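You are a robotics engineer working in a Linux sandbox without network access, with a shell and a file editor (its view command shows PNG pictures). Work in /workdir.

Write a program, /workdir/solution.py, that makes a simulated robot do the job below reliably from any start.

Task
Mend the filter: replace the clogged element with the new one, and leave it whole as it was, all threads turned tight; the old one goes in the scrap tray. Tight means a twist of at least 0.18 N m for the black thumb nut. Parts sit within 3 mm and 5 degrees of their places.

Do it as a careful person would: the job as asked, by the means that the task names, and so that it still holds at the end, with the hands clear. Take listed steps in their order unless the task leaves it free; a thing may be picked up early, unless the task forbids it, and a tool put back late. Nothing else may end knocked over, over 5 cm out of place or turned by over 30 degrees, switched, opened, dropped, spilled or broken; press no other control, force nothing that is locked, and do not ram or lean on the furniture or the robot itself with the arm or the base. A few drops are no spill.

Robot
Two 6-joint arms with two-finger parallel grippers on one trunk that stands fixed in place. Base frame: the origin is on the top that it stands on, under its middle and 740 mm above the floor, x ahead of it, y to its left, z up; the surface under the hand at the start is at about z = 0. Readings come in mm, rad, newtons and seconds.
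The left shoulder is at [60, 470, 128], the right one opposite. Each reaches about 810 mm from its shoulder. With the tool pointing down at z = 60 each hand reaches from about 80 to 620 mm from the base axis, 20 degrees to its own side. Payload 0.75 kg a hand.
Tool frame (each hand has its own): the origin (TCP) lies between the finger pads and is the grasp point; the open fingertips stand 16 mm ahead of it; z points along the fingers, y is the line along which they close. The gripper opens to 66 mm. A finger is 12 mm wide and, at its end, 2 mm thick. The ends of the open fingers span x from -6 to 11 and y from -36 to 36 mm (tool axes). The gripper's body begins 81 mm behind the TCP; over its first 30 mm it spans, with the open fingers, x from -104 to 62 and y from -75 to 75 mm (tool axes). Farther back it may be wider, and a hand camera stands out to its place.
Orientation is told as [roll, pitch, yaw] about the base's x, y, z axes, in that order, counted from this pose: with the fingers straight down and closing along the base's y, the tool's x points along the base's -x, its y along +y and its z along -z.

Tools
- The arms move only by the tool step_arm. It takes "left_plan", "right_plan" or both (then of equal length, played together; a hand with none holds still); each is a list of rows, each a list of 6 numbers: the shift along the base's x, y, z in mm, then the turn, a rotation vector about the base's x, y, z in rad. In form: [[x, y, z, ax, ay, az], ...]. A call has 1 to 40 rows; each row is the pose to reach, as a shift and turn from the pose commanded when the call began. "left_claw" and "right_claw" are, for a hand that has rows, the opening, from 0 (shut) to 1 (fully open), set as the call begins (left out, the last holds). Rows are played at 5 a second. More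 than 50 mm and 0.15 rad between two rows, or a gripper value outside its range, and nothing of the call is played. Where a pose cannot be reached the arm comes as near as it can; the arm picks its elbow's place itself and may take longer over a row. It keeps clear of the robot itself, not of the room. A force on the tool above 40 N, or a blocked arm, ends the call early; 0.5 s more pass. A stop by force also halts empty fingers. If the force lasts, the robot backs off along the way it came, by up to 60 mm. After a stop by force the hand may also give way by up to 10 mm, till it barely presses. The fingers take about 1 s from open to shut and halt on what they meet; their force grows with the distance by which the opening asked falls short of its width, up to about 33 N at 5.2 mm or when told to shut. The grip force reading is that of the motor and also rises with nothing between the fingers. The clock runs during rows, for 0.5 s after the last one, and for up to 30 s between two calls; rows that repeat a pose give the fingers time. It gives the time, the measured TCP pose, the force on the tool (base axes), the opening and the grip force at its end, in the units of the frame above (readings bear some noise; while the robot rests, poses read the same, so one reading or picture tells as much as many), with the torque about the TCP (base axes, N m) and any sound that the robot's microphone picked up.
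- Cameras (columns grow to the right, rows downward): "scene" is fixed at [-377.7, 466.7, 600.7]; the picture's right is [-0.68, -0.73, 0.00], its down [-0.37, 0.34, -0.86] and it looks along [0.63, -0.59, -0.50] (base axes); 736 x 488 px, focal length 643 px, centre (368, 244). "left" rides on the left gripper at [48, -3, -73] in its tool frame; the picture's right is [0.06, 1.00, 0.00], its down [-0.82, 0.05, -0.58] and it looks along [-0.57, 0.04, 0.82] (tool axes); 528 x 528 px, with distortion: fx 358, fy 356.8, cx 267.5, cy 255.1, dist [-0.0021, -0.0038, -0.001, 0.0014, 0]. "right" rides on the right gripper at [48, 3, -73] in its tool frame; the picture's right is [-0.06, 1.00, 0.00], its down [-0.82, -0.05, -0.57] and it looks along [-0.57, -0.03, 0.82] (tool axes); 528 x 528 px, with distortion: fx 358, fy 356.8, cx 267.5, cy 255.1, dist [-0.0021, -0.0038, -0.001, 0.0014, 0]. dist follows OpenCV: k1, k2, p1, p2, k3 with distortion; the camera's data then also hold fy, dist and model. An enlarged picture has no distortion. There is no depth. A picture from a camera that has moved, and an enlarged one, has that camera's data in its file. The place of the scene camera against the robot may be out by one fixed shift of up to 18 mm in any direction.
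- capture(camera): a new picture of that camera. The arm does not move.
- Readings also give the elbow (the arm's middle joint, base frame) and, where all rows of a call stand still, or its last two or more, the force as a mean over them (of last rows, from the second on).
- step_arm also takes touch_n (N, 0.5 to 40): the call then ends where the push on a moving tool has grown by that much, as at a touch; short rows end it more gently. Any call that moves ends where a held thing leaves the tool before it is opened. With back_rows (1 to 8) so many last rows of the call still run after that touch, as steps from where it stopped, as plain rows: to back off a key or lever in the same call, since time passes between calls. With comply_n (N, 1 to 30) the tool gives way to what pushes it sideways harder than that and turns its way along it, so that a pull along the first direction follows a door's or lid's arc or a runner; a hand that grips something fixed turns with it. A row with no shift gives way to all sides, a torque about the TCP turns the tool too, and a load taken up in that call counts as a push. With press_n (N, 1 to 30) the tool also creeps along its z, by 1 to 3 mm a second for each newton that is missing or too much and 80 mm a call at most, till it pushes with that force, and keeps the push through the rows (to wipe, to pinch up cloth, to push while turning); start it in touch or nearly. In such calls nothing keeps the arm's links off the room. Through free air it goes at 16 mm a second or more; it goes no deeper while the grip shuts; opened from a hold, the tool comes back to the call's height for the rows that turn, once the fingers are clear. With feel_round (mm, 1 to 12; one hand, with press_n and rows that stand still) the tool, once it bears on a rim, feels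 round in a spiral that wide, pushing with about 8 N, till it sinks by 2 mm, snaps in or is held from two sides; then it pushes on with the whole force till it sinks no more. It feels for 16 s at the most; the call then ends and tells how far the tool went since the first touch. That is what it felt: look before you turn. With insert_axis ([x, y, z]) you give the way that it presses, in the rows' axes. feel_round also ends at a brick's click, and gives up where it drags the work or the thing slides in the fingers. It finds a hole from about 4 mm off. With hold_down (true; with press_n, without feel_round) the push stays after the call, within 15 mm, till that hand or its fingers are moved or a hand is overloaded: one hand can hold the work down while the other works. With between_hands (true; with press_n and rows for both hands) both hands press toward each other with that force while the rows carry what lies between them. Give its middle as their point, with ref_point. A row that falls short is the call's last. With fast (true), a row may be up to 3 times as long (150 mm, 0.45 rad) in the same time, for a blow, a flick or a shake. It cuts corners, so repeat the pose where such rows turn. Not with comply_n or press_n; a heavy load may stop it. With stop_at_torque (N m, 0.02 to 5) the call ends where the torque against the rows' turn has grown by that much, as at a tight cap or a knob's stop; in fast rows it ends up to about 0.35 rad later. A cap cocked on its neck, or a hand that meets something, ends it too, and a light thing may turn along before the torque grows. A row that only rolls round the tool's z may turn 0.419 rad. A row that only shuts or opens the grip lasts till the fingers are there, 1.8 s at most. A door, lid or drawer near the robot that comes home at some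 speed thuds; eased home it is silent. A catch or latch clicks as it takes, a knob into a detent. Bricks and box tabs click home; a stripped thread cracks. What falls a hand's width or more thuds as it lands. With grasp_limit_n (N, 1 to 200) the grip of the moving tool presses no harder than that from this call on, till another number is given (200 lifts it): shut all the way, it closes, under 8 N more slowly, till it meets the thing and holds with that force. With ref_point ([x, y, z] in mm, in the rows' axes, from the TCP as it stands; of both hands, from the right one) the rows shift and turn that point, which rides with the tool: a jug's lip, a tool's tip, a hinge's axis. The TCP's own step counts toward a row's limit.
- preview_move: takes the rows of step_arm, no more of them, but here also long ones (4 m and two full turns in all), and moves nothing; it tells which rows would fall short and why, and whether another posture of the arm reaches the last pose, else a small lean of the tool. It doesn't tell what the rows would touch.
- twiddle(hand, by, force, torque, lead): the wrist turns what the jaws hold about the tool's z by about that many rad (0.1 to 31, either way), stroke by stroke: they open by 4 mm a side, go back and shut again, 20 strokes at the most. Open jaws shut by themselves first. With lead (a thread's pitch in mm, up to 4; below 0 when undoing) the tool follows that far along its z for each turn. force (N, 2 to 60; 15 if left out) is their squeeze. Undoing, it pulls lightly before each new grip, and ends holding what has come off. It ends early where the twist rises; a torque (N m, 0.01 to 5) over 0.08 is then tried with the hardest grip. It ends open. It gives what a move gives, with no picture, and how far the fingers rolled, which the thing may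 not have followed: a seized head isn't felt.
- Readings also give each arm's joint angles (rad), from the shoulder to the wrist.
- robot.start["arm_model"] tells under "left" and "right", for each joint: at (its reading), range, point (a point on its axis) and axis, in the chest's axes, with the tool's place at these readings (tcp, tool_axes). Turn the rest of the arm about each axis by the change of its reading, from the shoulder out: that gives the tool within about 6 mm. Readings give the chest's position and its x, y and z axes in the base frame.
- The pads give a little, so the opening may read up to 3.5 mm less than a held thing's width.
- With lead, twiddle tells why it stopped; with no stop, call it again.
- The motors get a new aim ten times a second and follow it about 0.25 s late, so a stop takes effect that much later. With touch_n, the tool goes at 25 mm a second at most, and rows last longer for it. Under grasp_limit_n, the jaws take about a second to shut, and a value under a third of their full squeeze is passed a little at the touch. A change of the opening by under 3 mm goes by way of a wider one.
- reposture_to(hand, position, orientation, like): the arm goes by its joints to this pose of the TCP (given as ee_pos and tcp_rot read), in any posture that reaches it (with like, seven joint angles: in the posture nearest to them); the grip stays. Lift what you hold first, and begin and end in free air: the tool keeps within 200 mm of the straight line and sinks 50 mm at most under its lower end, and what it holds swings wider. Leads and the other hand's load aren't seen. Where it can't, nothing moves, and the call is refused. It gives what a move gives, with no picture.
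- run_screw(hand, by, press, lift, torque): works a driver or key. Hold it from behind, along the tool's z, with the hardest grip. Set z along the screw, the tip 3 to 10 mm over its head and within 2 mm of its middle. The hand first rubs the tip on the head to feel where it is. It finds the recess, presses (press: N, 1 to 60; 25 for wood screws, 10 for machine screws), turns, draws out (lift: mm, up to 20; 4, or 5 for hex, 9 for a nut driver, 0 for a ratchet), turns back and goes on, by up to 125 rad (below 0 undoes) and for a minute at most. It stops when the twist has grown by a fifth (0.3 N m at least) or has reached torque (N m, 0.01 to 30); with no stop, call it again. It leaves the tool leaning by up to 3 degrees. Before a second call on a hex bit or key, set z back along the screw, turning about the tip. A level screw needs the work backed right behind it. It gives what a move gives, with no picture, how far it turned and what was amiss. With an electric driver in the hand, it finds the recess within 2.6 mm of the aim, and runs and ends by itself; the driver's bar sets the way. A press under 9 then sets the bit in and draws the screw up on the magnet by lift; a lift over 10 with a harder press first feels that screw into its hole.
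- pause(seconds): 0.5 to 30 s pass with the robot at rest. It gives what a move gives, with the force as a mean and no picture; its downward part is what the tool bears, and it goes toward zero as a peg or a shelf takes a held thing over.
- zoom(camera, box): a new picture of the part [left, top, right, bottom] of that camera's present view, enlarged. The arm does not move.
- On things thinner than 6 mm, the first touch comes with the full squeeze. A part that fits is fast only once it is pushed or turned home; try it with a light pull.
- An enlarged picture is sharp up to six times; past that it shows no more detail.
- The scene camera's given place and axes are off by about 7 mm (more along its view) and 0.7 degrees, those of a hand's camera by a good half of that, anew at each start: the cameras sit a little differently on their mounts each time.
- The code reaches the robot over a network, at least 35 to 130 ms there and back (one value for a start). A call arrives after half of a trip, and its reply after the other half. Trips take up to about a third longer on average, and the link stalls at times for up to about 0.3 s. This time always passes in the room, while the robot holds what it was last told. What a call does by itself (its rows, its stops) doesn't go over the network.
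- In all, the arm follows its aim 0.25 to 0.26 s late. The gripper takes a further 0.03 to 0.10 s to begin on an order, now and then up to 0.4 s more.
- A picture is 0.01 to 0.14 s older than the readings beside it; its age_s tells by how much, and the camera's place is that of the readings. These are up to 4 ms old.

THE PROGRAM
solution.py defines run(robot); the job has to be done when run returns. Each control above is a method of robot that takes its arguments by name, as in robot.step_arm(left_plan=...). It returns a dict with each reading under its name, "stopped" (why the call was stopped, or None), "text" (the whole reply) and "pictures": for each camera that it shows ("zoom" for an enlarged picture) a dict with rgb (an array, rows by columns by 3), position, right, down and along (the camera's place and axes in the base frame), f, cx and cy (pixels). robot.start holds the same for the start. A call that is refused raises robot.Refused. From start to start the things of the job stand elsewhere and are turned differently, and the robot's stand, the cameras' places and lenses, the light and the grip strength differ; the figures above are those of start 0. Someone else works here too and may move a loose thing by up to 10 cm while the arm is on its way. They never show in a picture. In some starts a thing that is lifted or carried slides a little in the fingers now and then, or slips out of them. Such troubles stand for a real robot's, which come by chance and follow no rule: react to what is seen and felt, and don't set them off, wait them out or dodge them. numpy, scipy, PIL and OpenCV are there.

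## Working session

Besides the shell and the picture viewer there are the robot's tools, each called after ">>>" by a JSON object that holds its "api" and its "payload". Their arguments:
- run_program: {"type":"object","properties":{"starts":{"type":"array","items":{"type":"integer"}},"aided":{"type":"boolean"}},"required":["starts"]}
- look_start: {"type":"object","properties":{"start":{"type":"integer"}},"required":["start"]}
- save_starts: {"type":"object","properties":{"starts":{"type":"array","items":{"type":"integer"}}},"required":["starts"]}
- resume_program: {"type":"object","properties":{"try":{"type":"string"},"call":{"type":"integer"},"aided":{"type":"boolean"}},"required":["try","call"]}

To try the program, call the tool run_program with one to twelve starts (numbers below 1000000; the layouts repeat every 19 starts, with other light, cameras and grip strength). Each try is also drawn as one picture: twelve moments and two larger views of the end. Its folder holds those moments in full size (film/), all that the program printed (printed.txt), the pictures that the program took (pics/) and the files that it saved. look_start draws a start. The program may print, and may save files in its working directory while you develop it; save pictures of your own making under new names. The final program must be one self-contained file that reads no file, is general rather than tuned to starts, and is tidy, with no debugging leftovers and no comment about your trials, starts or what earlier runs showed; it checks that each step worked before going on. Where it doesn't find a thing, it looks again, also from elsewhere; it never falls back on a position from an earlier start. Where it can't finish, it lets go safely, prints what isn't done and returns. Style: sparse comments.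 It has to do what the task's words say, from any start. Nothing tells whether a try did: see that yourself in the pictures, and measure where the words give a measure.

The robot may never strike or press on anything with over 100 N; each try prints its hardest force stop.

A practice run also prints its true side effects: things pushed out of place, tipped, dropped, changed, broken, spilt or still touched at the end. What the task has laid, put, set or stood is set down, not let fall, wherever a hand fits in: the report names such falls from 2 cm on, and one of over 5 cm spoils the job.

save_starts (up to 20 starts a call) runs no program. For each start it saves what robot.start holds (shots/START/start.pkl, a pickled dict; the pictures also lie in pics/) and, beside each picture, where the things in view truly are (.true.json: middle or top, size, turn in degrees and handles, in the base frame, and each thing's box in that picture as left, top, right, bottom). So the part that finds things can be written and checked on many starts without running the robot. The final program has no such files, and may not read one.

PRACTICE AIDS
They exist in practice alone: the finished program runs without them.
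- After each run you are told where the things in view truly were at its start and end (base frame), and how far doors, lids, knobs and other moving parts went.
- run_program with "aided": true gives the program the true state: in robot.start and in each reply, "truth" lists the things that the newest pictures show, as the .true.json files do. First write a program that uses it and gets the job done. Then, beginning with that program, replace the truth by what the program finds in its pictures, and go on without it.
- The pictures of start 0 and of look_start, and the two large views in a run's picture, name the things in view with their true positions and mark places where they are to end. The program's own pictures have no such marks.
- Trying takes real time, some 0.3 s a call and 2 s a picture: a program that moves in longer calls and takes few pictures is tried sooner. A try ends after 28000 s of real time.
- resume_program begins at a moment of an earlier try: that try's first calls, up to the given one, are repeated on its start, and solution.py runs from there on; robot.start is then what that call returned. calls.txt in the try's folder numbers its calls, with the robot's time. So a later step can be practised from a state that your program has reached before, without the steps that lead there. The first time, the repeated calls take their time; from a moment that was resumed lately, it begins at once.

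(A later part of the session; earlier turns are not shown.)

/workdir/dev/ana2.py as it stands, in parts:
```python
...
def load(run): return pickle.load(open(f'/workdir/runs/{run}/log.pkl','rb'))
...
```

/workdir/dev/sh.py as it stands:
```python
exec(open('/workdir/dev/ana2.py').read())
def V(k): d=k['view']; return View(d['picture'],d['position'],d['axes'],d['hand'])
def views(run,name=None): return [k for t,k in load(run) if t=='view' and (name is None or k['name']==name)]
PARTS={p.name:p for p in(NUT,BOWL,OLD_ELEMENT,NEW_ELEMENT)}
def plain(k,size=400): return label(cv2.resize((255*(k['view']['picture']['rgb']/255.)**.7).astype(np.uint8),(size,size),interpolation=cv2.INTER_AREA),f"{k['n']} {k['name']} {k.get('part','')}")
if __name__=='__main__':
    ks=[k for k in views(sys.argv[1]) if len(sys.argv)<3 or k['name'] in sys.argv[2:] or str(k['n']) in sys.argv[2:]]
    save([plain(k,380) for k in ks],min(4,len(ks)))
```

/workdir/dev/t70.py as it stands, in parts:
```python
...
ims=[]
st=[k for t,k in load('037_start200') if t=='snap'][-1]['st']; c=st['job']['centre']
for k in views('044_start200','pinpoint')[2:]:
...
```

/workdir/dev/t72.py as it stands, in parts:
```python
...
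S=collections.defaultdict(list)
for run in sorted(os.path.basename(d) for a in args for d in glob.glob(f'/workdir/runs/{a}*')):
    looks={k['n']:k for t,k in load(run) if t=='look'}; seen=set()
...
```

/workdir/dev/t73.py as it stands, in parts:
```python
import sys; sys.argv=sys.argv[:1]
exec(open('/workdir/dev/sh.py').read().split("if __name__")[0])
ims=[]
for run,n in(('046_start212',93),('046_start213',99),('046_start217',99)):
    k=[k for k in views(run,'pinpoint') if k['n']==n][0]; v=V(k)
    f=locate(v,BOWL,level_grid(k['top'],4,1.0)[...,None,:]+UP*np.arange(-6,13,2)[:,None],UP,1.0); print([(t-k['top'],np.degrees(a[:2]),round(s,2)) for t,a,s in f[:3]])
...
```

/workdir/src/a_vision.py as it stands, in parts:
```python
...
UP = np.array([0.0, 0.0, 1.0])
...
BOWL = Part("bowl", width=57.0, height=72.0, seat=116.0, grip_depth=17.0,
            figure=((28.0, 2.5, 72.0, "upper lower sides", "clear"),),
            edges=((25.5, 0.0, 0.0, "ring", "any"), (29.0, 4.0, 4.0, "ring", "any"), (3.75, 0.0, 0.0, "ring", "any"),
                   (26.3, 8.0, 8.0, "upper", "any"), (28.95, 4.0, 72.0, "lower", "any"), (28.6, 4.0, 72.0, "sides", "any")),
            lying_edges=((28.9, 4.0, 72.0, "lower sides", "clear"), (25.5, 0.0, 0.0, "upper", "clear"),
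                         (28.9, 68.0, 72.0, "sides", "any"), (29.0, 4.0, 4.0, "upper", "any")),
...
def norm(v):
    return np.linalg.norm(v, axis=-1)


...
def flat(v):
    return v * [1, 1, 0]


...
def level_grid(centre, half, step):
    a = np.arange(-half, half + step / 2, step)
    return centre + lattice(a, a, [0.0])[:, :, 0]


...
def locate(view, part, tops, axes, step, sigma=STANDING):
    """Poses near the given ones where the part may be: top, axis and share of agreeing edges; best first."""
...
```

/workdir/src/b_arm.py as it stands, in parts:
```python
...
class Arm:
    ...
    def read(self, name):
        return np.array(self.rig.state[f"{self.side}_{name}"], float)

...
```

View /workdir/pics/m.png

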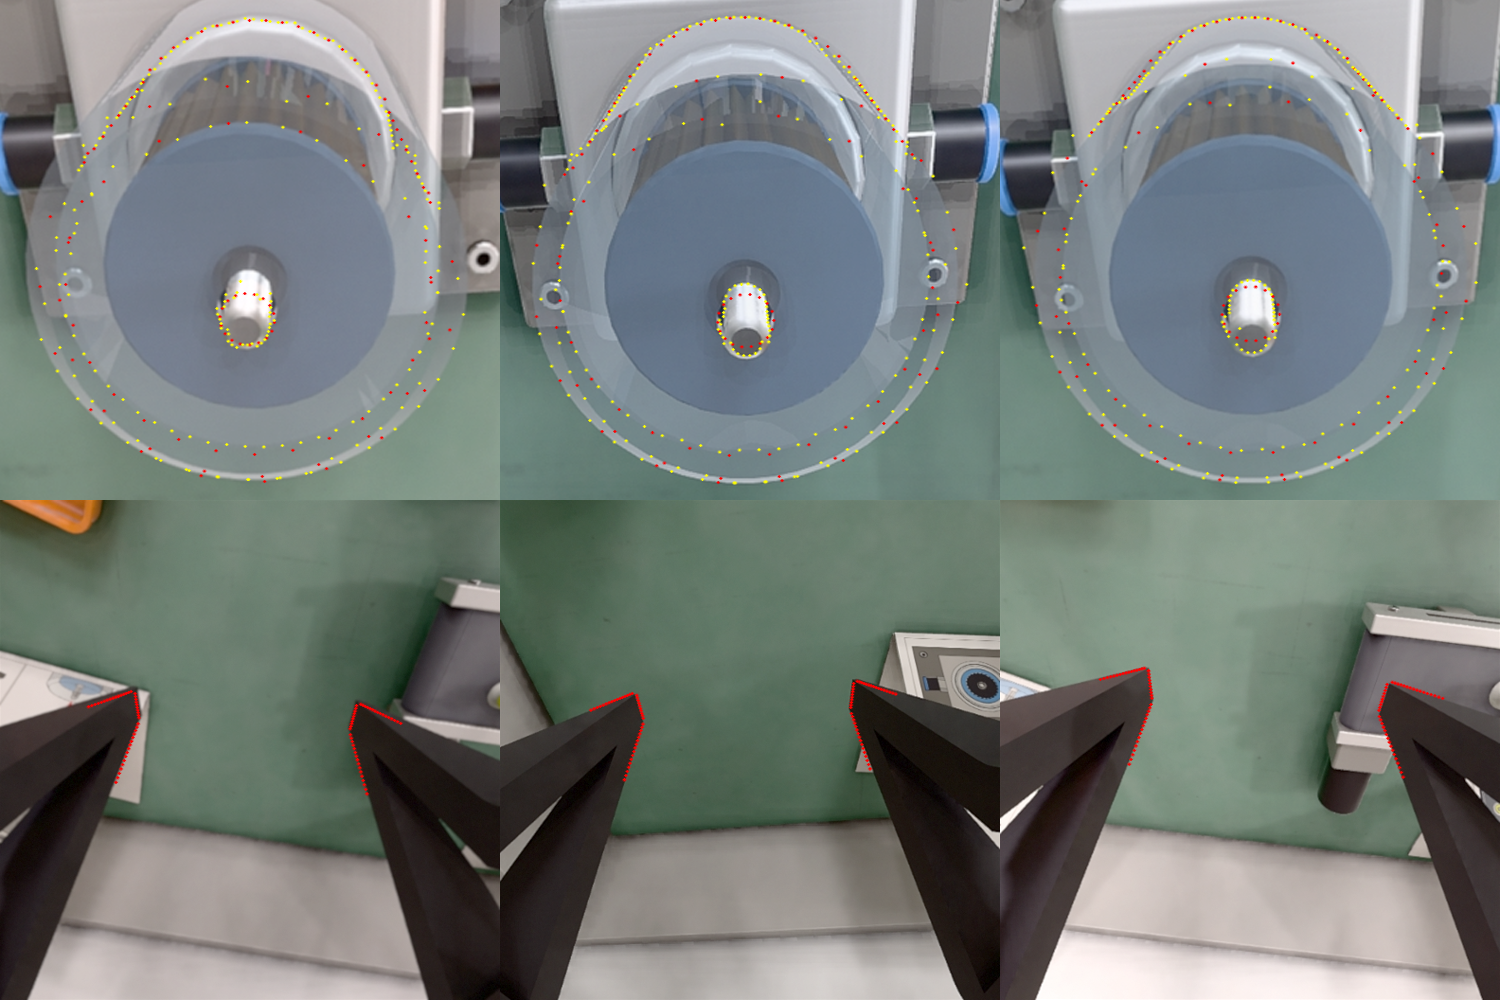

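```bash
cd /workdir; cat > dev/t74.py <<'E'
import sys,glob,os; args=sys.argv[1:]; sys.argv=sys.argv[:1]
exec(open('/workdir/dev/sh.py').read().split("if __name__")[0])
B2=replace(BOWL,edges=[e for e in BOWL.edges if e[0]>5]); R=[]
for run in sorted(os.path.basename(d) for a in args for d in glob.glob(f'/workdir/runs/{a}*')):
    L=load(run); sn=[k for t,k in L if t=='snap'] or [k for t,k in load('037_start200') if t=='snap']; c=sn[0]['st']['job']['centre']
    for k in views(run,'pinpoint'):
        if k['part']!='bowl' or norm(flat(k['top']-c))>15: continue
        v=V(k); o=[]
        for part in(BOWL,B2):
            f=locate(v,part,level_grid(k['top'],5,1.0)[...,None,:]+UP*np.arange(-6,13,2)[:,None],UP,1.0)
            o+=[f[0][2],*(f[0][0]-c-UP*116)]
        R.append((run[:3]+'/'+run[9:]+':'+str(k['n']),np.array(o)))
a=np.array([r[1] for r in R]); print(len(a),np.percentile(a[:,0],[0,5,50]),np.percentile(a[:,4],[0,5,50]))
for n,o in R:
    if min(o[0],o[4])<.67 or abs(o[[1,2,3,5,6,7]]).max()>2.5: print(n,o)
E
python3 dev/t74.py 037 046; python3 dev/t74.py 028_start121 028_start120 044 045
```

```text
95 [0.61 0.68 0.77] [0.66 0.74 0.81]
037/202:103 [ 0.81  3.19  1.98 -0.63  0.84  3.21  1.99 -0.62]
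046/212:93 [ 0.61 -0.32  0.39 -0.16  0.66 -0.32  0.41 -0.17]
046/213:99 [0.63 0.28 0.21 0.26 0.7  0.25 0.25 0.26]
046/217:99 [ 0.63 -0.24  0.2   0.26  0.74 -0.19  0.31  0.28]
50 [0.41 0.43 0.74] [0.39 0.4  0.75]
028/120:97 [ 0.84 -0.04 -1.02 -0.67  0.71  1.39 -1.17 -3.28]
028/120:106 [ 0.76 -0.18 -0.21  0.92  0.71  3.49 -1.21 -6.93]
028/120:117 [ 0.77 -0.4  -0.48  0.53  0.67  3.17 -2.53 -3.83]
028/120:145 [ 0.71  0.01  0.68  0.79  0.58 -3.31  0.72  5.34]
028/121:140 [ 0.43  2.73  1.84  3.22  0.41  2.79 -1.06 -1.17]
028/121:165 [ 0.43  2.38 -1.08  4.98  0.41  2.64 -1.84 -1.97]
028/121:190 [ 0.43  3.45 -1.8   0.84  0.39  3.75  1.72 -7.15]
028/121:215 [  0.43   3.49   0.28 -12.99   0.39   3.82   0.85  -1.07]
028/121:240 [ 0.42  0.01  0.03  2.59  0.39  1.77 -1.13 -8.61]
028/121:265 [ 0.43  3.7  -1.8  -3.14  0.43 -0.6   0.04  0.81]
028/121:290 [  0.41   5.39   0.04 -10.24   0.42   2.49   1.15  -3.94]
044/200:222 [0.53 2.17 3.55 9.6  0.59 2.13 3.16 7.94]
044/200:238 [ 0.59  3.09  4.58 13.41  0.55  1.95  3.27  8.25]
044/200:324 [0.56 3.89 3.94 6.28 0.54 3.91 3.98 6.47]
045/200:227 [ 0.52  4.6   1.73 -1.54  0.53  2.48  2.94  3.12]
045/200:230 [ 0.51  4.6   3.96  7.39  0.56  1.48  2.39 10.71]
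045/200:232 [ 0.6   1.13  1.7  10.61  0.59  1.1   1.58 10.68]
045/200:356 [ 0.51  0.31  0.02 -3.61  0.5   0.51  0.07 -2.83]
045/200:454 [ 0.56 -0.05 -0.34  2.67  0.49  2.5  -2.08  2.63]
045/200:460 [ 0.5   2.36 -2.09  2.59  0.54  2.92 -1.92 -6.16]
045/200:578 [  0.46   0.22  -0.86   3.2    0.49   5.07  -0.17 -10.16]
045/200:584 [ 0.49  2.6  -2.03 -0.05  0.47  2.59  1.91 -0.82]
045/200:710 [ 0.57 -0.01 -0.34  2.32  0.49  2.35 -1.97  2.27]
```

```bash
cd /workdir && wc -l src/*.py && cat src/a_vision.py
```

```text
  408 src/a_vision.py
  287 src/b_arm.py
  794 src/c_job.py
 1489 total
"""Replaces the clogged element of the vacuum filter. Lengths are in mm, angles in rad."""
import contextlib
import itertools
from dataclasses import dataclass, field, replace

import cv2
import numpy as np
from scipy import ndimage
from scipy.spatial import Delaunay
from scipy.spatial.transform import Rotation

UP = np.array([0.0, 0.0, 1.0])
DOWN = np.diag([-1.0, 1.0, -1.0])
SCREWS = np.array([[x, y, 11.0] for x in (-35, 35) for y in (-50, 50)])
ROD_TIP = 123.4
PITCH = 1.0
STANDING = (2, 2, 2, 0.01, 0.01, 0.01)
ASLANT = (2, 2, 2, 0.03, 0.03, 0.03)
LYING = (2, 2, 2, 0.02, 0.02, 0.08)
SHADES = {"dark": (-0.8, -0.8, -0.8), "blue": (-1.5, -1.5, 3), "pale": (3, -6, 3), "clear": (5, -10, 5),
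          "orange": (1.5, -1.5, 0)}


@dataclass(eq=False)
class Part:
    """A round part. Its pose is the middle of its top and the axis that points out of the top.

    Its figure serves to find it and its edges to measure it; other edges show when it lies or stands on its head.
    Each entry is a cylinder: radius, depths of its two ends, the stretches of its outline that show, and the shade
    by which the inside stands out.
    """
    name: str
    width: float
    height: float
    seat: float
    grip_depth: float
    figure: tuple
    edges: tuple
    lying_edges: tuple
    inverted_edges: tuple = ()
    bright_caps: bool = None
    fitted: bool = True
    fell: bool = False
    top: np.ndarray = None
    axis: np.ndarray = field(default_factory=UP.copy)

    def middle(self):
        return self.top - self.axis * self.height / 2

    def upright(self):
        return self.axis[2] > 0.9

    def lying(self):
        return abs(self.axis[2]) < 0.5

    def resting(self, axis):
        """The part as it looks with its axis so."""
        if axis[2] > 0.9:
            return self
        edges = self.inverted_edges if axis[2] < -0.5 else self.lying_edges
        return replace(self, edges=edges, figure=[edge for edge in edges if edge[-1] != "any"], bright_caps=None)

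    def extent(self, top, axis):
        ring = heading(np.arange(8) * np.pi / 4) @ onto(UP, axis).T * self.width * 0.55
        return np.vstack([top + ring, top - axis * self.height + ring])


CAP = (19.85, 0.5, 3.6, "upper lower", "blue")
NEW_ELEMENT = Part("new element", width=39.0, height=56.0, seat=107.0, grip_depth=17.0,
                   figure=(CAP, (19.5, 0.5, 56.0, "upper lower sides", "pale")),
                   edges=(CAP, (19.85, 3.6, 55.6, "lower", "blue"),
                          (5.1, 0.0, 0.0, "ring", "any"), (4.1, 1.0, 1.0, "ring", "any")),
                   lying_edges=(CAP, (19.85, 52.4, 55.6, "upper lower", "blue"), (19.2, 4.0, 52.0, "sides", "any")),
                   bright_caps=True, fitted=False)
OLD_ELEMENT = replace(NEW_ELEMENT, name="clogged element", grip_depth=12.0, bright_caps=False, fitted=True, figure=(CAP,))
BOWL = Part("bowl", width=57.0, height=72.0, seat=116.0, grip_depth=17.0,
            figure=((28.0, 2.5, 72.0, "upper lower sides", "clear"),),
            edges=((25.5, 0.0, 0.0, "ring", "any"), (29.0, 4.0, 4.0, "ring", "any"), (3.75, 0.0, 0.0, "ring", "any"),
                   (26.3, 8.0, 8.0, "upper", "any"), (28.95, 4.0, 72.0, "lower", "any"), (28.6, 4.0, 72.0, "sides", "any")),
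            lying_edges=((28.9, 4.0, 72.0, "lower sides", "clear"), (25.5, 0.0, 0.0, "upper", "clear"),
                         (28.9, 68.0, 72.0, "sides", "any"), (29.0, 4.0, 4.0, "upper", "any")),
            inverted_edges=((28.9, 4.0, 72.0, "upper lower sides", "clear"), (26.5, 72.0, 72.0, "ring", "any"),
                            (3.75, 0.0, 0.0, "ring", "any"), (3.75, 4.0, 4.0, "ring", "any")))
NUT = Part("thumb nut", width=29.0, height=19.0, seat=135.0, grip_depth=0.0,
           figure=((14.5, 0.9, 12.0, "upper lower", "dark"), (14.5, 0.9, 12.0, "upper lower", "pale")),
           edges=((15.0, 0.9, 13.0, "upper", "dark"), (14.75, 0.9, 13.0, "lower", "any"),
                  (3.4, 0.6, 0.6, "ring", "any"), (4.05, 0.0, 0.0, "ring", "any")),
           lying_edges=((14.8, 0.5, 13.0, "upper lower sides", "dark"), (7.0, 15.0, 19.0, "lower sides", "dark")),
           inverted_edges=((14.8, 0.9, 13.0, "upper lower", "dark"),
                           (7.0, 18.5, 18.5, "ring", "any"), (6.4, 19.0, 19.0, "ring", "any"), (3.4, 18.4, 18.4, "ring", "any")))


class Trouble(Exception):
    pass


def turn(vector):
    return Rotation.from_rotvec(vector).as_matrix()


def turn_of(matrix):
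    return Rotation.from_matrix(matrix).as_rotvec()


def norm(v):
    return np.linalg.norm(v, axis=-1)


def unit(v):
    return v / np.maximum(norm(v), 1e-9)[..., None]


def dot(a, b):
    return (a * b).sum(-1)


def flat(v):
    return v * [1, 1, 0]


def heading(angle):
    return np.stack([np.cos(angle), np.sin(angle), np.zeros_like(angle)], -1)


def pointing_down(yaw, lean=0.0):
    return turn(UP * yaw) @ turn([0, -lean, 0]) @ DOWN


def onto(a, b):
    """The least rotation that takes the direction a to b."""
    across = np.cross(a, b)
    return turn(unit(across) * np.arctan2(norm(across), a @ b))


def lattice(*ranges):
    return np.stack(np.meshgrid(*ranges, indexing="ij"), -1)


def level_grid(centre, half, step):
    a = np.arange(-half, half + step / 2, step)
    return centre + lattice(a, a, [0.0])[:, :, 0]


def best_motion(points, normals, gaps, pivot, sigma, scale, gone=0.0):
    """The shift and turn about the pivot that move points by the gaps along their normals, heedless of strays."""
    rows, x = np.c_[normals, np.cross(points - pivot, normals)] * sigma, np.zeros(6)
    for width in (8, 4, 2, 1, 1, 1):
        weight = 1 / ((width * scale) ** 2 + (rows @ x - gaps) ** 2)
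        x = np.linalg.solve(rows.T @ (rows * weight[:, None]) + np.eye(6), rows.T @ (weight * gaps) - gone / sigma)
    return x * sigma


class View:
    """A picture with its camera, and the pose and opening of the fingers that stand in it."""

    def __init__(self, picture, position=None, axes=None, hand=None):
        self.picture, self.hand = picture, hand
        self.position = np.array(picture["position"], float) if position is None else position
        self.axes = np.c_[picture["right"], picture["down"], picture["along"]] if axes is None else axes
        self.focal = np.array([picture["f"], picture.get("fy", picture["f"])])
        self.centre = np.array([picture["cx"], picture["cy"]])
        self.size = np.array(picture["rgb"].shape[1::-1])

    def moved(self, shift, rotation, pivot):
        def carry(point):
            return pivot + shift + rotation @ (point - pivot)
        hand = self.hand and (carry(self.hand[0]), rotation @ self.hand[1], self.hand[2])
        return View(self.picture, carry(self.position), rotation @ self.axes, hand)

    def project(self, points):
        local = (points - self.position) @ self.axes
        x, y = (local[..., i] / np.maximum(local[..., 2], 1.0) for i in (0, 1))
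        k1, k2, p1, p2 = self.picture.get("dist", np.zeros(4))[:4]
        r = np.minimum(x * x + y * y, 2.0)
        gain = 1 + r * (k1 + r * k2)
        return self.centre + self.focal * np.stack([x * gain + 2 * p1 * x * y + p2 * (r + 2 * x * x),
                                                    y * gain + 2 * p2 * x * y + p1 * (r + 2 * y * y)], -1)

    def pixel_size(self, point):
        return max((point - self.position) @ self.axes[:, 2], 1.0) / self.focal[0]

    def shows(self, points):
        pixels = self.project(points)
        seen = np.all((pixels > 2) & (pixels < self.size - 2), -1)
        if self.hand:
            tcp, rotation, opening = self.hand
            eye, ray = (self.position - tcp) @ rotation, (points - self.position) @ rotation
            for x in (12, -4):
                way = (x - eye[0]) / np.minimum(ray[..., 0], -1e-3)
                hit = eye + ray * way[..., None]
                seen &= (way > 1) | (hit[..., 2] > 18) | (abs(hit[..., 1]) < opening / 2 - 1.5)
        return seen

    def colours(self, points, blur=0.7):
        pixels = (self.project(points) - 0.5).reshape(-1, 2).T[::-1]
        image = cv2.GaussianBlur(self.picture["rgb"].astype(np.float32), (0, 0), blur)
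        values = [ndimage.map_coordinates(image[..., i], pixels, order=1, mode="nearest") for i in range(3)]
        return np.stack(values, -1).reshape(points.shape)

    def contrast(self, shade, points, outward, span):
        """How much the shade falls across each point of an outline; about 1 at a plain edge."""
        blur = np.clip(0.3 * span / self.pixel_size(points.reshape(-1, 3).mean(0)), 0.7, 6)
        pair = self.colours(np.stack([points - span * outward, points + span * outward]), blur)
        return measure(shade, pair[0] - pair[1]) / (pair.mean((0, -1)) + 15)

    def edges(self, shade, points, outward, reach):
        """How far out from each point of an outline the picture's edge lies, and how strong it is."""
        pixel = self.pixel_size(points.mean(0))
        step = max(reach / 16, pixel / 2)
        offsets = np.arange(-21, 22) * step
        profile = self.colours(points[:, None] + offsets[:, None] * outward[:, None], max(0.7, step / pixel))
        slope = measure(shade, -6 * ndimage.gaussian_filter1d(profile, 1.2, order=1, axis=1))
        slope /= profile.mean((1, 2))[:, None] + 15
        near = np.maximum(1 - 0.6 * (offsets / reach) ** 2, 0)
        best = (np.sqrt(np.maximum(slope, 0)) * near)[:, 1:-1].argmax(1) + 1
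        a, b, c = (slope[np.arange(len(best)), best + i] for i in (-1, 0, 1))
        return offsets[best] + step * np.clip(0.5 * (a - c) / np.minimum(a - 2 * b + c, -1e-9), -1, 1), b


def measure(shade, colours):
    return 6 * norm(colours) if shade == "any" else colours @ np.array(SHADES[shade], np.float32)


def is_mat(colours):
    return measure("pale", colours) < -0.9 * (colours.mean(-1) + 15)


def is_tray(colours):
    return measure("orange", colours) > 0.6 * (colours.mean(-1) + 15)


def outline(eye, top, axis, radius, start, end, stretches, count):
    """Points on the outline of cylinders as seen from the eye, and the outward directions there."""
    top, axis = top[..., None, :], axis[..., None, :]
    height = dot(eye - top, axis)
    radial = eye - top - height[..., None] * axis
    front, side = unit(radial), unit(np.cross(axis, radial))
    graze = np.arccos(np.minimum(radius / np.maximum(norm(radial), 1e-6), 1))
    t = (np.arange(count) + 0.5) / count * 2 - 1
    near, far = t * graze, np.pi + t * (np.pi - graze)
    points, outward = [], []
    for stretch in stretches.split():
        angle, depth = {"upper": (np.where(height > -start, far, near), start),
                        "lower": (np.where(height < -end, far, near), end),
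                        "sides": (np.sign(t) * graze, (start + abs(t) * (end - start))[:, None]),
                        "ring": (np.pi * t + 0 * graze, start)}[stretch]
        spoke = np.cos(angle)[..., None] * front + np.sin(angle)[..., None] * side
        point = top - depth * axis + radius * spoke
        normal = spoke
        if stretch != "sides":
            normal = unit(np.cross(np.cross(axis, spoke), point - eye))
            away = spoke if stretch == "ring" else spoke + axis * (1e-3 if stretch == "upper" else -1e-3)
            normal = normal * np.sign(dot(normal, away))[..., None]
        points.append(point)
        outward.append(normal)
    return np.concatenate(points, -2), np.concatenate(outward, -2)


def trace(view, edges, top, axis, reach, faint=0.15):
    """The edges that the picture shows near a part's pose: points, normals, gaps, and how many were looked for."""
    found, wanted = [], 0
    for radius, start, end, stretches, shade in edges:
        points, outward = outline(view.position, top, axis, radius, start, end, stretches, 36)
        gaps, strength = view.edges(shade, points, outward, min(reach, radius / 2))
        spread = norm(np.gradient(view.project(points), axis=0)) > 0.3
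        seen = view.shows(points) & view.shows(points + outward) & spread
        found.append(np.c_[points, outward, gaps][seen & (strength > faint)])
        wanted += seen.sum()
    found = np.vstack(found)
    return found[:, :3], found[:, 3:6], found[:, 6], wanted


def refine(view, edges, top, axis, sigma):
    """Fits a part's pose to the picture; also gives the share of its edges that agree."""
    gone, fine = np.zeros(6), 0.12 + 0.3 * view.pixel_size(top)
    for reach in np.geomspace(3.0, 4 * fine, 4):
        points, normals, gaps, _ = trace(view, edges, top, axis, reach)
        motion = best_motion(points, normals, gaps, top, np.array(sigma, float), max(fine, reach / 8), gone)
        top, axis, gone = top + motion[:3], turn(motion[3:]) @ axis, gone + motion
    _, _, gaps, wanted = trace(view, edges, top, axis, 8 * fine, 0.25)
    return top, axis, np.sum(abs(gaps) < 2 * fine + 0.1) / max(wanted, 60)


def likeness(view, figure, tops, axes, span, count=8):
    """How well a figure stands out at each of many poses, up to 1."""
    scores = []
    for *cylinder, shade in figure:
        points, outward = outline(view.position, tops, axes, *cylinder, count)
        seen = view.shows(points)
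        score = np.clip(view.contrast(shade, points, outward, span), -0.5, 1)
        scores.append((score * seen).sum(-1) / np.maximum(seen.sum(-1), 0.8 * seen.shape[-1]))
    return np.mean(scores, 0)


def best_poses(view, figure, tops, axes, step, count):
    """Those of the given poses at which a figure stands out most, well apart and best first, with their scores."""
    tops, axes = (a.reshape(-1, 3) for a in np.broadcast_arrays(tops, axes))
    score, seen, found = np.zeros(len(tops)), view.shows(tops), []
    if seen.any():
        score[seen] = likeness(view, figure, tops[seen], axes[seen], *((0.6, 16) if step <= 1 else (0.9 * step, 8)))
    while len(found) < count and score.max() > 0.2:
        best = score.argmax()
        found.append((tops[best], axes[best], score[best]))
        score[norm(tops - tops[best]) + 40 * norm(axes - axes[best]) < 4 * step] = 0
    return found


def locate(view, part, tops, axes, step, sigma=STANDING):
    """Poses near the given ones where the part may be: top, axis and share of agreeing edges; best first."""
    fits = []
    for top, axis, _ in best_poses(view, part.edges if step <= 1 else part.figure, tops, axes, step, 5):
        top, axis, share = refine(view, part.edges, top, axis, sigma)
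        red, _, blue = np.median(view.colours(top + 13 * heading(np.arange(7)) @ onto(UP, axis).T), 0)
        if part.bright_caps in (None, blue - red > 85):
            fits.append((top, axis, share))
    return sorted(fits, key=lambda fit: -fit[2])


def locate_fallen(view, part, middle, slack):
    """Poses in which a part may rest near a place, be it upright, on its side or on its head, with their scores."""
    span, sideways = np.arange(-slack, slack + 1, 2), heading(np.arange(24) * np.pi / 24)
    floor, fits = flat(middle) + lattice(span, span, [-6, 0, 6])[..., None, :], []
    rests = [(UP[None], part.height, STANDING), (sideways, part.width, LYING)]
    if part.inverted_edges:
        rests += [(-sideways, part.width, LYING), (-UP[None], part.height, STANDING)]
    for axes, height, sigma in rests:
        shape = part.resting(axes[0])
        poses = locate(view, shape, floor + (UP * height + axes * part.height) / 2, axes, 2.0, sigma)
        for top, axis, _ in poses[:1]:
            depths = np.arange(-6, 7, 2)[:, None] * unit(top - view.position)
            poses += locate(view, shape, level_grid(top, 2, 1.0)[..., None, :] + depths, axis, 1.0, sigma)
        fits += [(top, axis, share * likeness(view, shape.figure, top, axis, 1.2, 16)) for top, axis, share in poses]
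    return sorted(fits, key=lambda fit: -fit[2])


def find_mount(view, opening):
    """How far a hand camera (view in tool axes) truly sits from its given place, told by the open fingers."""
    y, points, outward = opening / 2, [], []
    for side in ([1, -1, 1], [1, 1, 1]):
        for a, b, count in (([7.95, y, 16], [-0.35, y, 16], 10), ([-1.6, y, 14.5], [-5.35, y, -8], 16),
                            ([13.35, y + 5.3, -2], [9.35, y + 0.55, 14.5], 16)):
            line = np.linspace(a, b, count) * side
            points.append(line)
            outward.append(unit(np.cross(line - view.position, line[-1] - line[0])) * side[1])
    points, outward = np.vstack(points), np.vstack(outward)
    span = np.arange(-12, 12.1, 1.0)
    shifts = lattice(span, span, np.arange(-16, 17, 2)).reshape(-1, 3)
    mount = shifts[np.clip(view.contrast("dark", points - shifts[:, None], outward, 0.8), -0.5, 0.5).mean(1).argmax()]
    for reach in (1.4, 0.9, 0.6):
        gaps, strength = view.edges("dark", points - mount, outward, reach)
        good = strength > 0.15
        mount = mount - best_motion(points[good], outward[good], gaps[good], 0.0,
                                    np.array([4, 4, 5, 1e-6, 1e-6, 1e-6]), 0.12, np.r_[-mount, 0, 0, 0])[:3]
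    return mount, np.mean(good & (abs(gaps) < 0.3))


def screw_spots(view, centre, half):
    """Places on the level of the plate's screws that look like a bright ring round a dark hole, and how much so."""
    step = 0.25
    grid = level_grid(flat(centre) + UP * SCREWS[0, 2], half, step)
    grey = view.colours(grid, 0.5).mean(2)
    r = np.hypot(*np.mgrid[-14:15, -14:15]) * step
    window = ((r < 3.3) / np.sum(r < 3.3)).astype(np.float32)
    ring = np.interp(r, [1.5, 2.4], [0, 1]).astype(np.float32)
    ring -= (ring * window).sum()
    ring /= np.sqrt((ring ** 2 * window).sum())
    spread = cv2.filter2D(grey ** 2, -1, window) - cv2.filter2D(grey, -1, window) ** 2
    match = cv2.filter2D(grey, -1, ring * window) / np.sqrt(np.maximum(spread, 0) + 9)
    peaks = np.argwhere(((match == ndimage.maximum_filter(match, 9)) & (match > 0.78))[1:-1, 1:-1]) + 1
    spots = []
    for i, j in peaks[np.argsort(-match[tuple(peaks.T)])[:14]]:
        fine = [0.5 * (a - c) / min(a - 2 * b + c, -1e-9) for a, b, c in (match[i - 1:i + 2, j], match[i, j - 1:j + 2])]
        spots.append([*(grid[i, j, :2] + step * np.array(fine)), match[i, j]])
    return np.array(spots).reshape(-1, 3)


def match_screws(spots, screws, slack, swing):
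    """Pairs of a screw and the spot where it shows, for the pattern shifted and turned within the given bounds."""
    seen, model = spots[:, 0] + 1j * spots[:, 1], screws[:, 0] + 1j * screws[:, 1]
    best, pairs = 0.0, []
    for (i, j), (a, b) in itertools.product(itertools.permutations(range(len(seen)), 2),
                                            itertools.combinations(range(4), 2)):
        spin = (seen[j] - seen[i]) / (model[b] - model[a])
        placed = (model - model[a]) * spin + seen[i]
        shift = abs(placed.mean() - model.mean())
        if abs(abs(spin) - 1) > 0.12 or abs(np.angle(spin)) > swing or shift > slack:
            continue
        gaps = abs(placed[:, None] - seen)
        hits = [(k, gaps[k].argmin()) for k in range(4) if gaps[k].min() < min(5, slack)]
        score = sum(spots[n, 2] for _, n in hits) - shift / 100
        if score > best:
            best, pairs = score, [(screws[k], np.r_[spots[n, :2], screws[k, 2]]) for k, n in hits]
    return pairs


def line_up(eye, pairs, pivot, sigma, scale):
    """The shift and turn about the pivot that put each pair's first point on the line of sight to its second."""
    model, seen = (np.array(points) for points in zip(*pairs))
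    rays = unit(seen - eye)
    across = unit(np.cross(rays, [1.0, 0, 0]))
    normals = np.vstack([across, np.cross(rays, across)])
    shift, rotation = np.zeros(3), np.eye(3)
    for width in (30, 10, 3, 1, 1):
        points = np.tile((model - pivot) @ rotation.T + pivot + shift, (2, 1))
        gaps = dot(eye - points, normals)
        motion = best_motion(points, normals, gaps, pivot + shift, sigma, width * scale, np.r_[shift, turn_of(rotation)])
        shift, rotation = shift + motion[:3], turn(motion[3:]) @ rotation
    return shift, rotation, abs(gaps).max()
```

```bash
cd /workdir && cat src/b_arm.py
```

```text
class Rig:
    """The robot and its latest readings."""

    def __init__(self, robot):
        self.robot, self.state = robot, robot.start

    def step(self, **arguments):
        """Tells whether the move ended early."""
        self.state = self.robot.step_arm(**arguments)
        return bool(self.state["stopped"]) or "out of reach" in self.state["text"]

    def picture(self, camera, box=None):
        if box is None:
            return self.robot.capture(camera=camera)["pictures"][camera]
        return self.robot.zoom(camera=camera, box=box)["pictures"]["zoom"]


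class Arm:
    """One arm. Poses are true ones: the readings, corrected by joint offsets that its camera has measured.

    The aim is what the joints were last told; the play tells where each stands in its dead band, from -1 to 1.
    """

    def __init__(self, rig, side):
        self.rig, self.side = rig, side
        model = rig.robot.start["arm_model"][side]
        self.used = [j for j, axis in enumerate(model["axis"]) if np.any(axis)]
        chest = np.array(rig.state["chest position"])
        self.axes = unit(np.array(model["axis"])[self.used])
        self.pivots = np.array(model["point"])[self.used] + chest
        self.zero, self.limits = np.array(model["at"])[self.used], np.array(model["range"])[self.used]
        self.tcp = np.array(model["tcp"]) + chest
        self.tool = Rotation.from_matrix(np.array(model["tool_axes"]).T).as_matrix()
        self.offsets, self.play = np.zeros(6), np.zeros(6)
        self.aim = self.eye = self.load = self.load_top = self.load_axis = self.load_height = None

    def read(self, name):
        return np.array(self.rig.state[f"{self.side}_{name}"], float)

    def chain(self, q):
        """The tool's position, rotation and Jacobian at the given joint angles."""
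        rotation, shift, axes, pivots = np.eye(3), np.zeros(3), [], []
        for axis, pivot, own in zip(self.axes, self.pivots, turn(self.axes * (q - self.zero)[:, None])):
            axes.append(rotation @ axis)
            pivots.append(rotation @ pivot + shift)
            shift = shift + rotation @ (pivot - own @ pivot)
            rotation = rotation @ own
        tcp = rotation @ self.tcp + shift
        return tcp, rotation @ self.tool, np.vstack([np.cross(axes, tcp - np.array(pivots)).T, np.transpose(axes)])

    def solve(self, position, rotation, q):
        """Joint angles for a pose, from q on; None where there are none."""
        scale = np.array([1, 1, 1, 200, 200, 200])
        for _ in range(40):
            p, r, jac = self.chain(q)
            error = np.r_[position - p, turn_of(rotation @ r.T)] * scale
            if norm(error) < 0.02:
                return q
            jac = jac * scale[:, None]
            step = np.linalg.solve(jac.T @ jac + 20 * np.eye(6), jac.T @ error)
            q = q + step * min(1.0, 0.4 / abs(step).max())
        return None

    def posture(self, position, rotation, spare_roll=-np.inf):
        """Joint angles for a pose well within reach, with the wrist bent and the elbow off the side wall; else None."""
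        q = self.solve(position, rotation, self.zero)
        if q is None:
            return None
        q[5] = (q[5] + np.pi) % (2 * np.pi) - np.pi
        shoulder, upper = turn(self.axes[:2] * (q - self.zero)[:2, None])
        outward = (shoulder @ upper @ (self.pivots[2] - self.pivots[1]))[1] * np.sign(self.pivots[0, 1])
        room = np.minimum(q - self.offsets - self.limits[:, 0], self.limits[:, 1] - q + self.offsets)
        return q if outward < 55 and q[4] > 0.3 and np.all(room > [0.1, 0.05, 0.45, 0.1, 0.05, spare_roll]) else None

    def reaches(self, position, rotation, lift):
        return all(self.posture(position + UP * height, rotation, 0.4) is not None for height in (0, lift))

    def within_reach(self, position, rotation):
        """The position, drawn toward the middle of the arm's reach as far as need be."""
        for _ in range(30):
            if self.posture(position, rotation) is not None:
                return position
            spoke = position - self.pivots[1]
            position = position + 8 * unit(350 * unit(flat(spoke)) - flat(spoke) - 0.3 * UP * spoke[2])
        raise Trouble(f"a pose is out of the {self.side} arm's reach")

    def bearing(self, position):
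        return np.arctan2(*(position - self.pivots[0])[1::-1])

    def joints(self):
        """The joint readings are coarse; the tool's read pose refines them."""
        q = self.read("joint angles")[self.used]
        p, r, jac = self.chain(q)
        rotation = Rotation.from_euler("xyz", self.read("tcp_rot")).as_matrix() @ DOWN
        weight = 1 / np.array([0.12] * 3 + [0.002] * 3)
        error, jac = np.r_[self.read("ee_pos") - p, turn_of(rotation @ r.T)] * weight, jac * weight[:, None]
        return q + np.linalg.solve(jac.T @ jac + np.eye(6) / 0.0007 ** 2, jac.T @ error) + self.offsets

    def pose(self):
        return self.chain(self.joints())[:2]

    def correct(self, shift, rotation, pivot):
        """Takes note that the hand truly stands so much shifted and turned about the pivot."""
        q = self.joints()
        p, r, _ = self.chain(q)
        true = self.solve(pivot + shift + rotation @ (p - pivot), rotation @ r, q)
        if true is not None:
            self.offsets = self.offsets + true - q

    def lag(self, q):
        """How far each joint sags from its aim, and how far it trails it through friction."""
        reach = norm(flat(self.chain(q)[0] - self.pivots[0]))
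        return np.array([[0, -0.039 * reach, -7.5, 0, 0, 0], [2.3, 0.03 * reach, 6.5, 2, 4, 2.5]]) / 1000

    def take_aim(self):
        """Commands a pose outright, so that the aim is known."""
        q = self.joints() - self.offsets
        self.aim, self.play = q + self.lag(q)[0], np.zeros(6)
        p, r, _ = self.chain(self.aim)
        orientation = Rotation.from_matrix(r @ DOWN).as_euler("xyz")
        with contextlib.suppress(self.rig.robot.Refused):
            self.rig.state = self.rig.robot.reposture_to(hand=self.side, position=p.tolist(),
                                                         orientation=orientation.tolist(),
                                                         like=self.read("joint angles").tolist())

    def follow(self, path, claw=None, **options):
        """Plays a path of joint angles, with each joint's lag taken up beforehand. Tells whether it was stopped."""
        if claw is not None:
            options[f"{self.side}_claw"] = float(np.clip(claw / 66, 0, 1))
        for first in range(0, len(path), 40):
            goals = np.vstack([self.joints(), path[first:first + 40]]) - self.offsets
            play, aims = self.play, []
            sag, band = self.lag(goals[0])
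            strain = np.clip(self.aim - goals[0] - sag - band * play, -band - 0.003, band + 0.003)
            for last, goal in zip(goals, goals[1:]):
                play = np.where(abs(goal - last) > 5e-4, np.sign(goal - last), play)
                sag, band = self.lag(goal)
                aims.append(goal + sag + band * play + strain)
            p0, r0, _ = self.chain(self.aim)
            rows = [[*(p - p0), *turn_of(r @ r0.T)] for p, r, _ in map(self.chain, aims)]
            stopped = self.rig.step(**{f"{self.side}_plan": np.round(rows, 5).tolist()}, **options)
            q = self.joints() - self.offsets
            sag, band = self.lag(q)
            self.aim, self.play = aims[-1], np.clip((aims[-1] - q - sag - strain) / band, -1, 1)
            if stopped:
                self.take_aim()
            if self.load and self.read("opening") < self.load.width - 12:
                self.load.fell = True
                raise Trouble(f"the {self.unload().name} slipped out of the fingers")
            if stopped:
                return True
        return False

    def go(self, position, rotation=None, pace=25.0, **options):
        """Moves along a straight line; pace is the longest row."""
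        path = [self.joints()]
        p0, r0, _ = self.chain(path[0])
        rotation = r0 if rotation is None else rotation
        goal = self.posture(position, rotation, 0.1)
        roll = 0.0 if goal is None or abs(goal[5] - path[0][5]) < 0.8 else goal[5] - path[0][5]
        spin = turn_of(rotation @ turn(-UP * roll) @ r0.T)
        count = int(np.ceil(1.5 * max(norm(position - p0) / pace, (norm(spin) + abs(roll)) / 0.1, 0.1)))
        for t in np.linspace(0, 1, count + 1)[1:]:
            t = t * t * (3 - 2 * t)
            path.append(self.solve(p0 + t * (position - p0), turn(t * spin) @ r0 @ turn(UP * t * roll), path[-1]))
            if path[-1] is None:
                raise Trouble(f"a move leads out of the {self.side} arm's reach")
        return self.follow(path[1:], **options)

    def rise(self, height, **options):
        p, r = self.pose()
        return self.go(p + UP * height, r, **options)

    def settle(self, position, rotation, tolerance=0.5, height=1.5, point=np.zeros(3), tries=8):
        """Brings a point of the tool (tool axes) to where it lies in the given pose; the wrist does the last bit."""
        if norm(self.pose()[0] - position) > 6 + height or norm(turn_of(rotation @ self.pose()[1].T)) > 0.04:
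            self.go(position, rotation, pace=15)
        weight = np.array([1, 1, 0.5, 50, 50, 30])
        for _ in range(tries):
            q = self.joints()
            p, r, jac = self.chain(q)
            jac[:3] += np.cross(jac[3:].T, r @ point).T
            error = np.r_[position + rotation @ point - p - r @ point, turn_of(rotation @ r.T)]
            log('      settle', error[:3], np.degrees(error[3:]))  #D
            near = abs(error[2]) < height and norm(error[3:5]) < 0.02 and norm(error[:2]) < 2.5
            if near and norm(error[:2]) < tolerance:
                return True
            if near and r[2, 2] < -0.97:
                step = np.r_[0, 0, 0, np.linalg.solve(jac[:2, 3:5], error[:2]), 0]
            else:
                if abs(np.linalg.solve(jac, error)[1]) < 0.004:
                    jac[:, 1] = 0
                jac *= weight[:, None]
                step = np.linalg.solve(jac.T @ jac + 200 * np.eye(6), jac.T @ (error * weight))
            self.follow([q + 0.85 * step] * 2)
        return False

    def roll_to(self, angle, pace=0.4, **options):
        """Turns the last joint alone; its angle grows clockwise as seen from behind the tool."""
        q = self.joints()
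        rolls = np.linspace(0, angle - q[5], int(np.ceil(abs(angle - q[5]) / pace)) + 1)
        return self.follow(q + rolls[:, None] * np.eye(6)[5], **options)

    def feel_round(self):
        """Presses down and feels round for the hole."""
        self.rig.step(**{f"{self.side}_plan": [[0] * 6] * 5}, press_n=8, feel_round=3, insert_axis=[0, 0, -1])
        self.take_aim()

    def twist(self):
        """The torque against a clockwise roll."""
        return -self.read("moment") @ self.pose()[1][:, 2]

    def claw(self, opening, **options):
        travel = abs(opening - self.read("opening")) if opening else 20
        return self.follow([self.joints()] * int(2 + travel / 15), claw=opening, **options)

    def hold(self, part, up=UP):
        """Takes note of the gripped part, which is to be set down with the given direction upward."""
        p, r = self.pose()
        self.load, self.load_height = part, part.height if abs(up @ part.axis) > 0.7 else part.width
        self.load_top = (part.middle() + up * self.load_height / 2 - p) @ r * [1, 0, 1]
        self.load_axis = unit(up @ r * [1, 0, 1])

    def held(self):
        """The top and the upward direction of the part in the fingers."""
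        p, r = self.pose()
        return p + r @ self.load_top, r @ self.load_axis

    def foot_height(self):
        return self.held()[0][2] - self.load_height

    def unload(self):
        part, self.load = self.load, None
        part.top = self.held()[0]
        return part

    def pose_for(self, foot, rotation):
        """The hand's pose, near the rotation, that holds the part upright with its foot at the place."""
        rotation = onto(rotation @ self.load_axis, UP) @ rotation
        return foot + UP * self.load_height - rotation @ self.load_top, rotation

    def measure_load(self):
        """Measures how the part sits in the fingers; it may have slid and tipped in them."""
        if self.load.fell:
            return False
        (top, axis), (p, r) = self.held(), self.pose()
        view = self.look(self.load.extent(top, axis), 10)
        tops = top + lattice(np.arange(-4, 5), [0], np.arange(-6, 23))[..., None, :] @ r.T
        axes = turn(np.arange(-3, 4)[:, None] * 0.05 * r[:, 1]) @ axis
        fits = locate(view, self.load, tops, axes, 1.0, ASLANT)
        keep('view', name='load', view=view.__dict__, part=self.load.name, top=top, axis=axis, truth=self.rig.robot.truth)  #D
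        log('   load', self.load.name, [((t - p) @ r, np.degrees(a @ r)[:2], round(s, 2)) for t, a, s in fits[:1]], brief(self, self.load))  #D
        if not fits or fits[0][2] < 0.62:
            return False
        if abs(((fits[0][0] - top) @ r)[2]) > 3: log('! slid', self.load.name, (fits[0][0] - top) @ r, np.degrees(fits[0][1] @ r)[:2])  #D
        self.load_top, self.load_axis = (fits[0][0] - p) @ r, fits[0][1] @ r
        return True

    def camera(self, position, rotation):
        """The camera as it stands with the hand in a pose."""
        return self.eye.moved(position, rotation, np.zeros(3))

    def look(self, points=None, margin=4.0):
        """A picture of the hand's camera, enlarged round the points if any are given."""
        p, r = self.pose()
        camera, box = self.camera(p, r), None
        if points is not None:
            pixels, margin = camera.project(points), margin / camera.pixel_size(points.mean(0))
            low, high = np.maximum(pixels.min(0) - margin, 0), np.minimum(pixels.max(0) + margin, camera.size)
            half = camera.size / 2 * np.clip(((high - low) / camera.size).max(), 1 / 6, 1)
            middle = np.clip((low + high) / 2, half, camera.size - half)
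            box = np.r_[middle - half, middle + half].round().astype(int).tolist()
        view = View(self.rig.picture(self.side, box), camera.position, camera.axes, (p, r, float(self.read("opening"))))
        keep('look', view=view.__dict__, side=self.side, load=self.load and self.load.name, truth=self.rig.robot.truth)  #D
        return view

    def measure_mount(self):
        """Finds the camera's true place on the hand."""
        p, r, _ = self.chain(self.joints() - self.offsets)
        given = View(self.rig.picture(self.side)).moved(-p, r.T, p)
        mount, share = find_mount(given, float(self.read("opening")))
        self.eye = given.moved(mount, np.eye(3), np.zeros(3))
        log('mount', self.side, mount, round(share, 2))  #D
        keep('mount', view=given.__dict__, mount=mount, opening=float(self.read("opening")))  #D
        return share > 0.7
```

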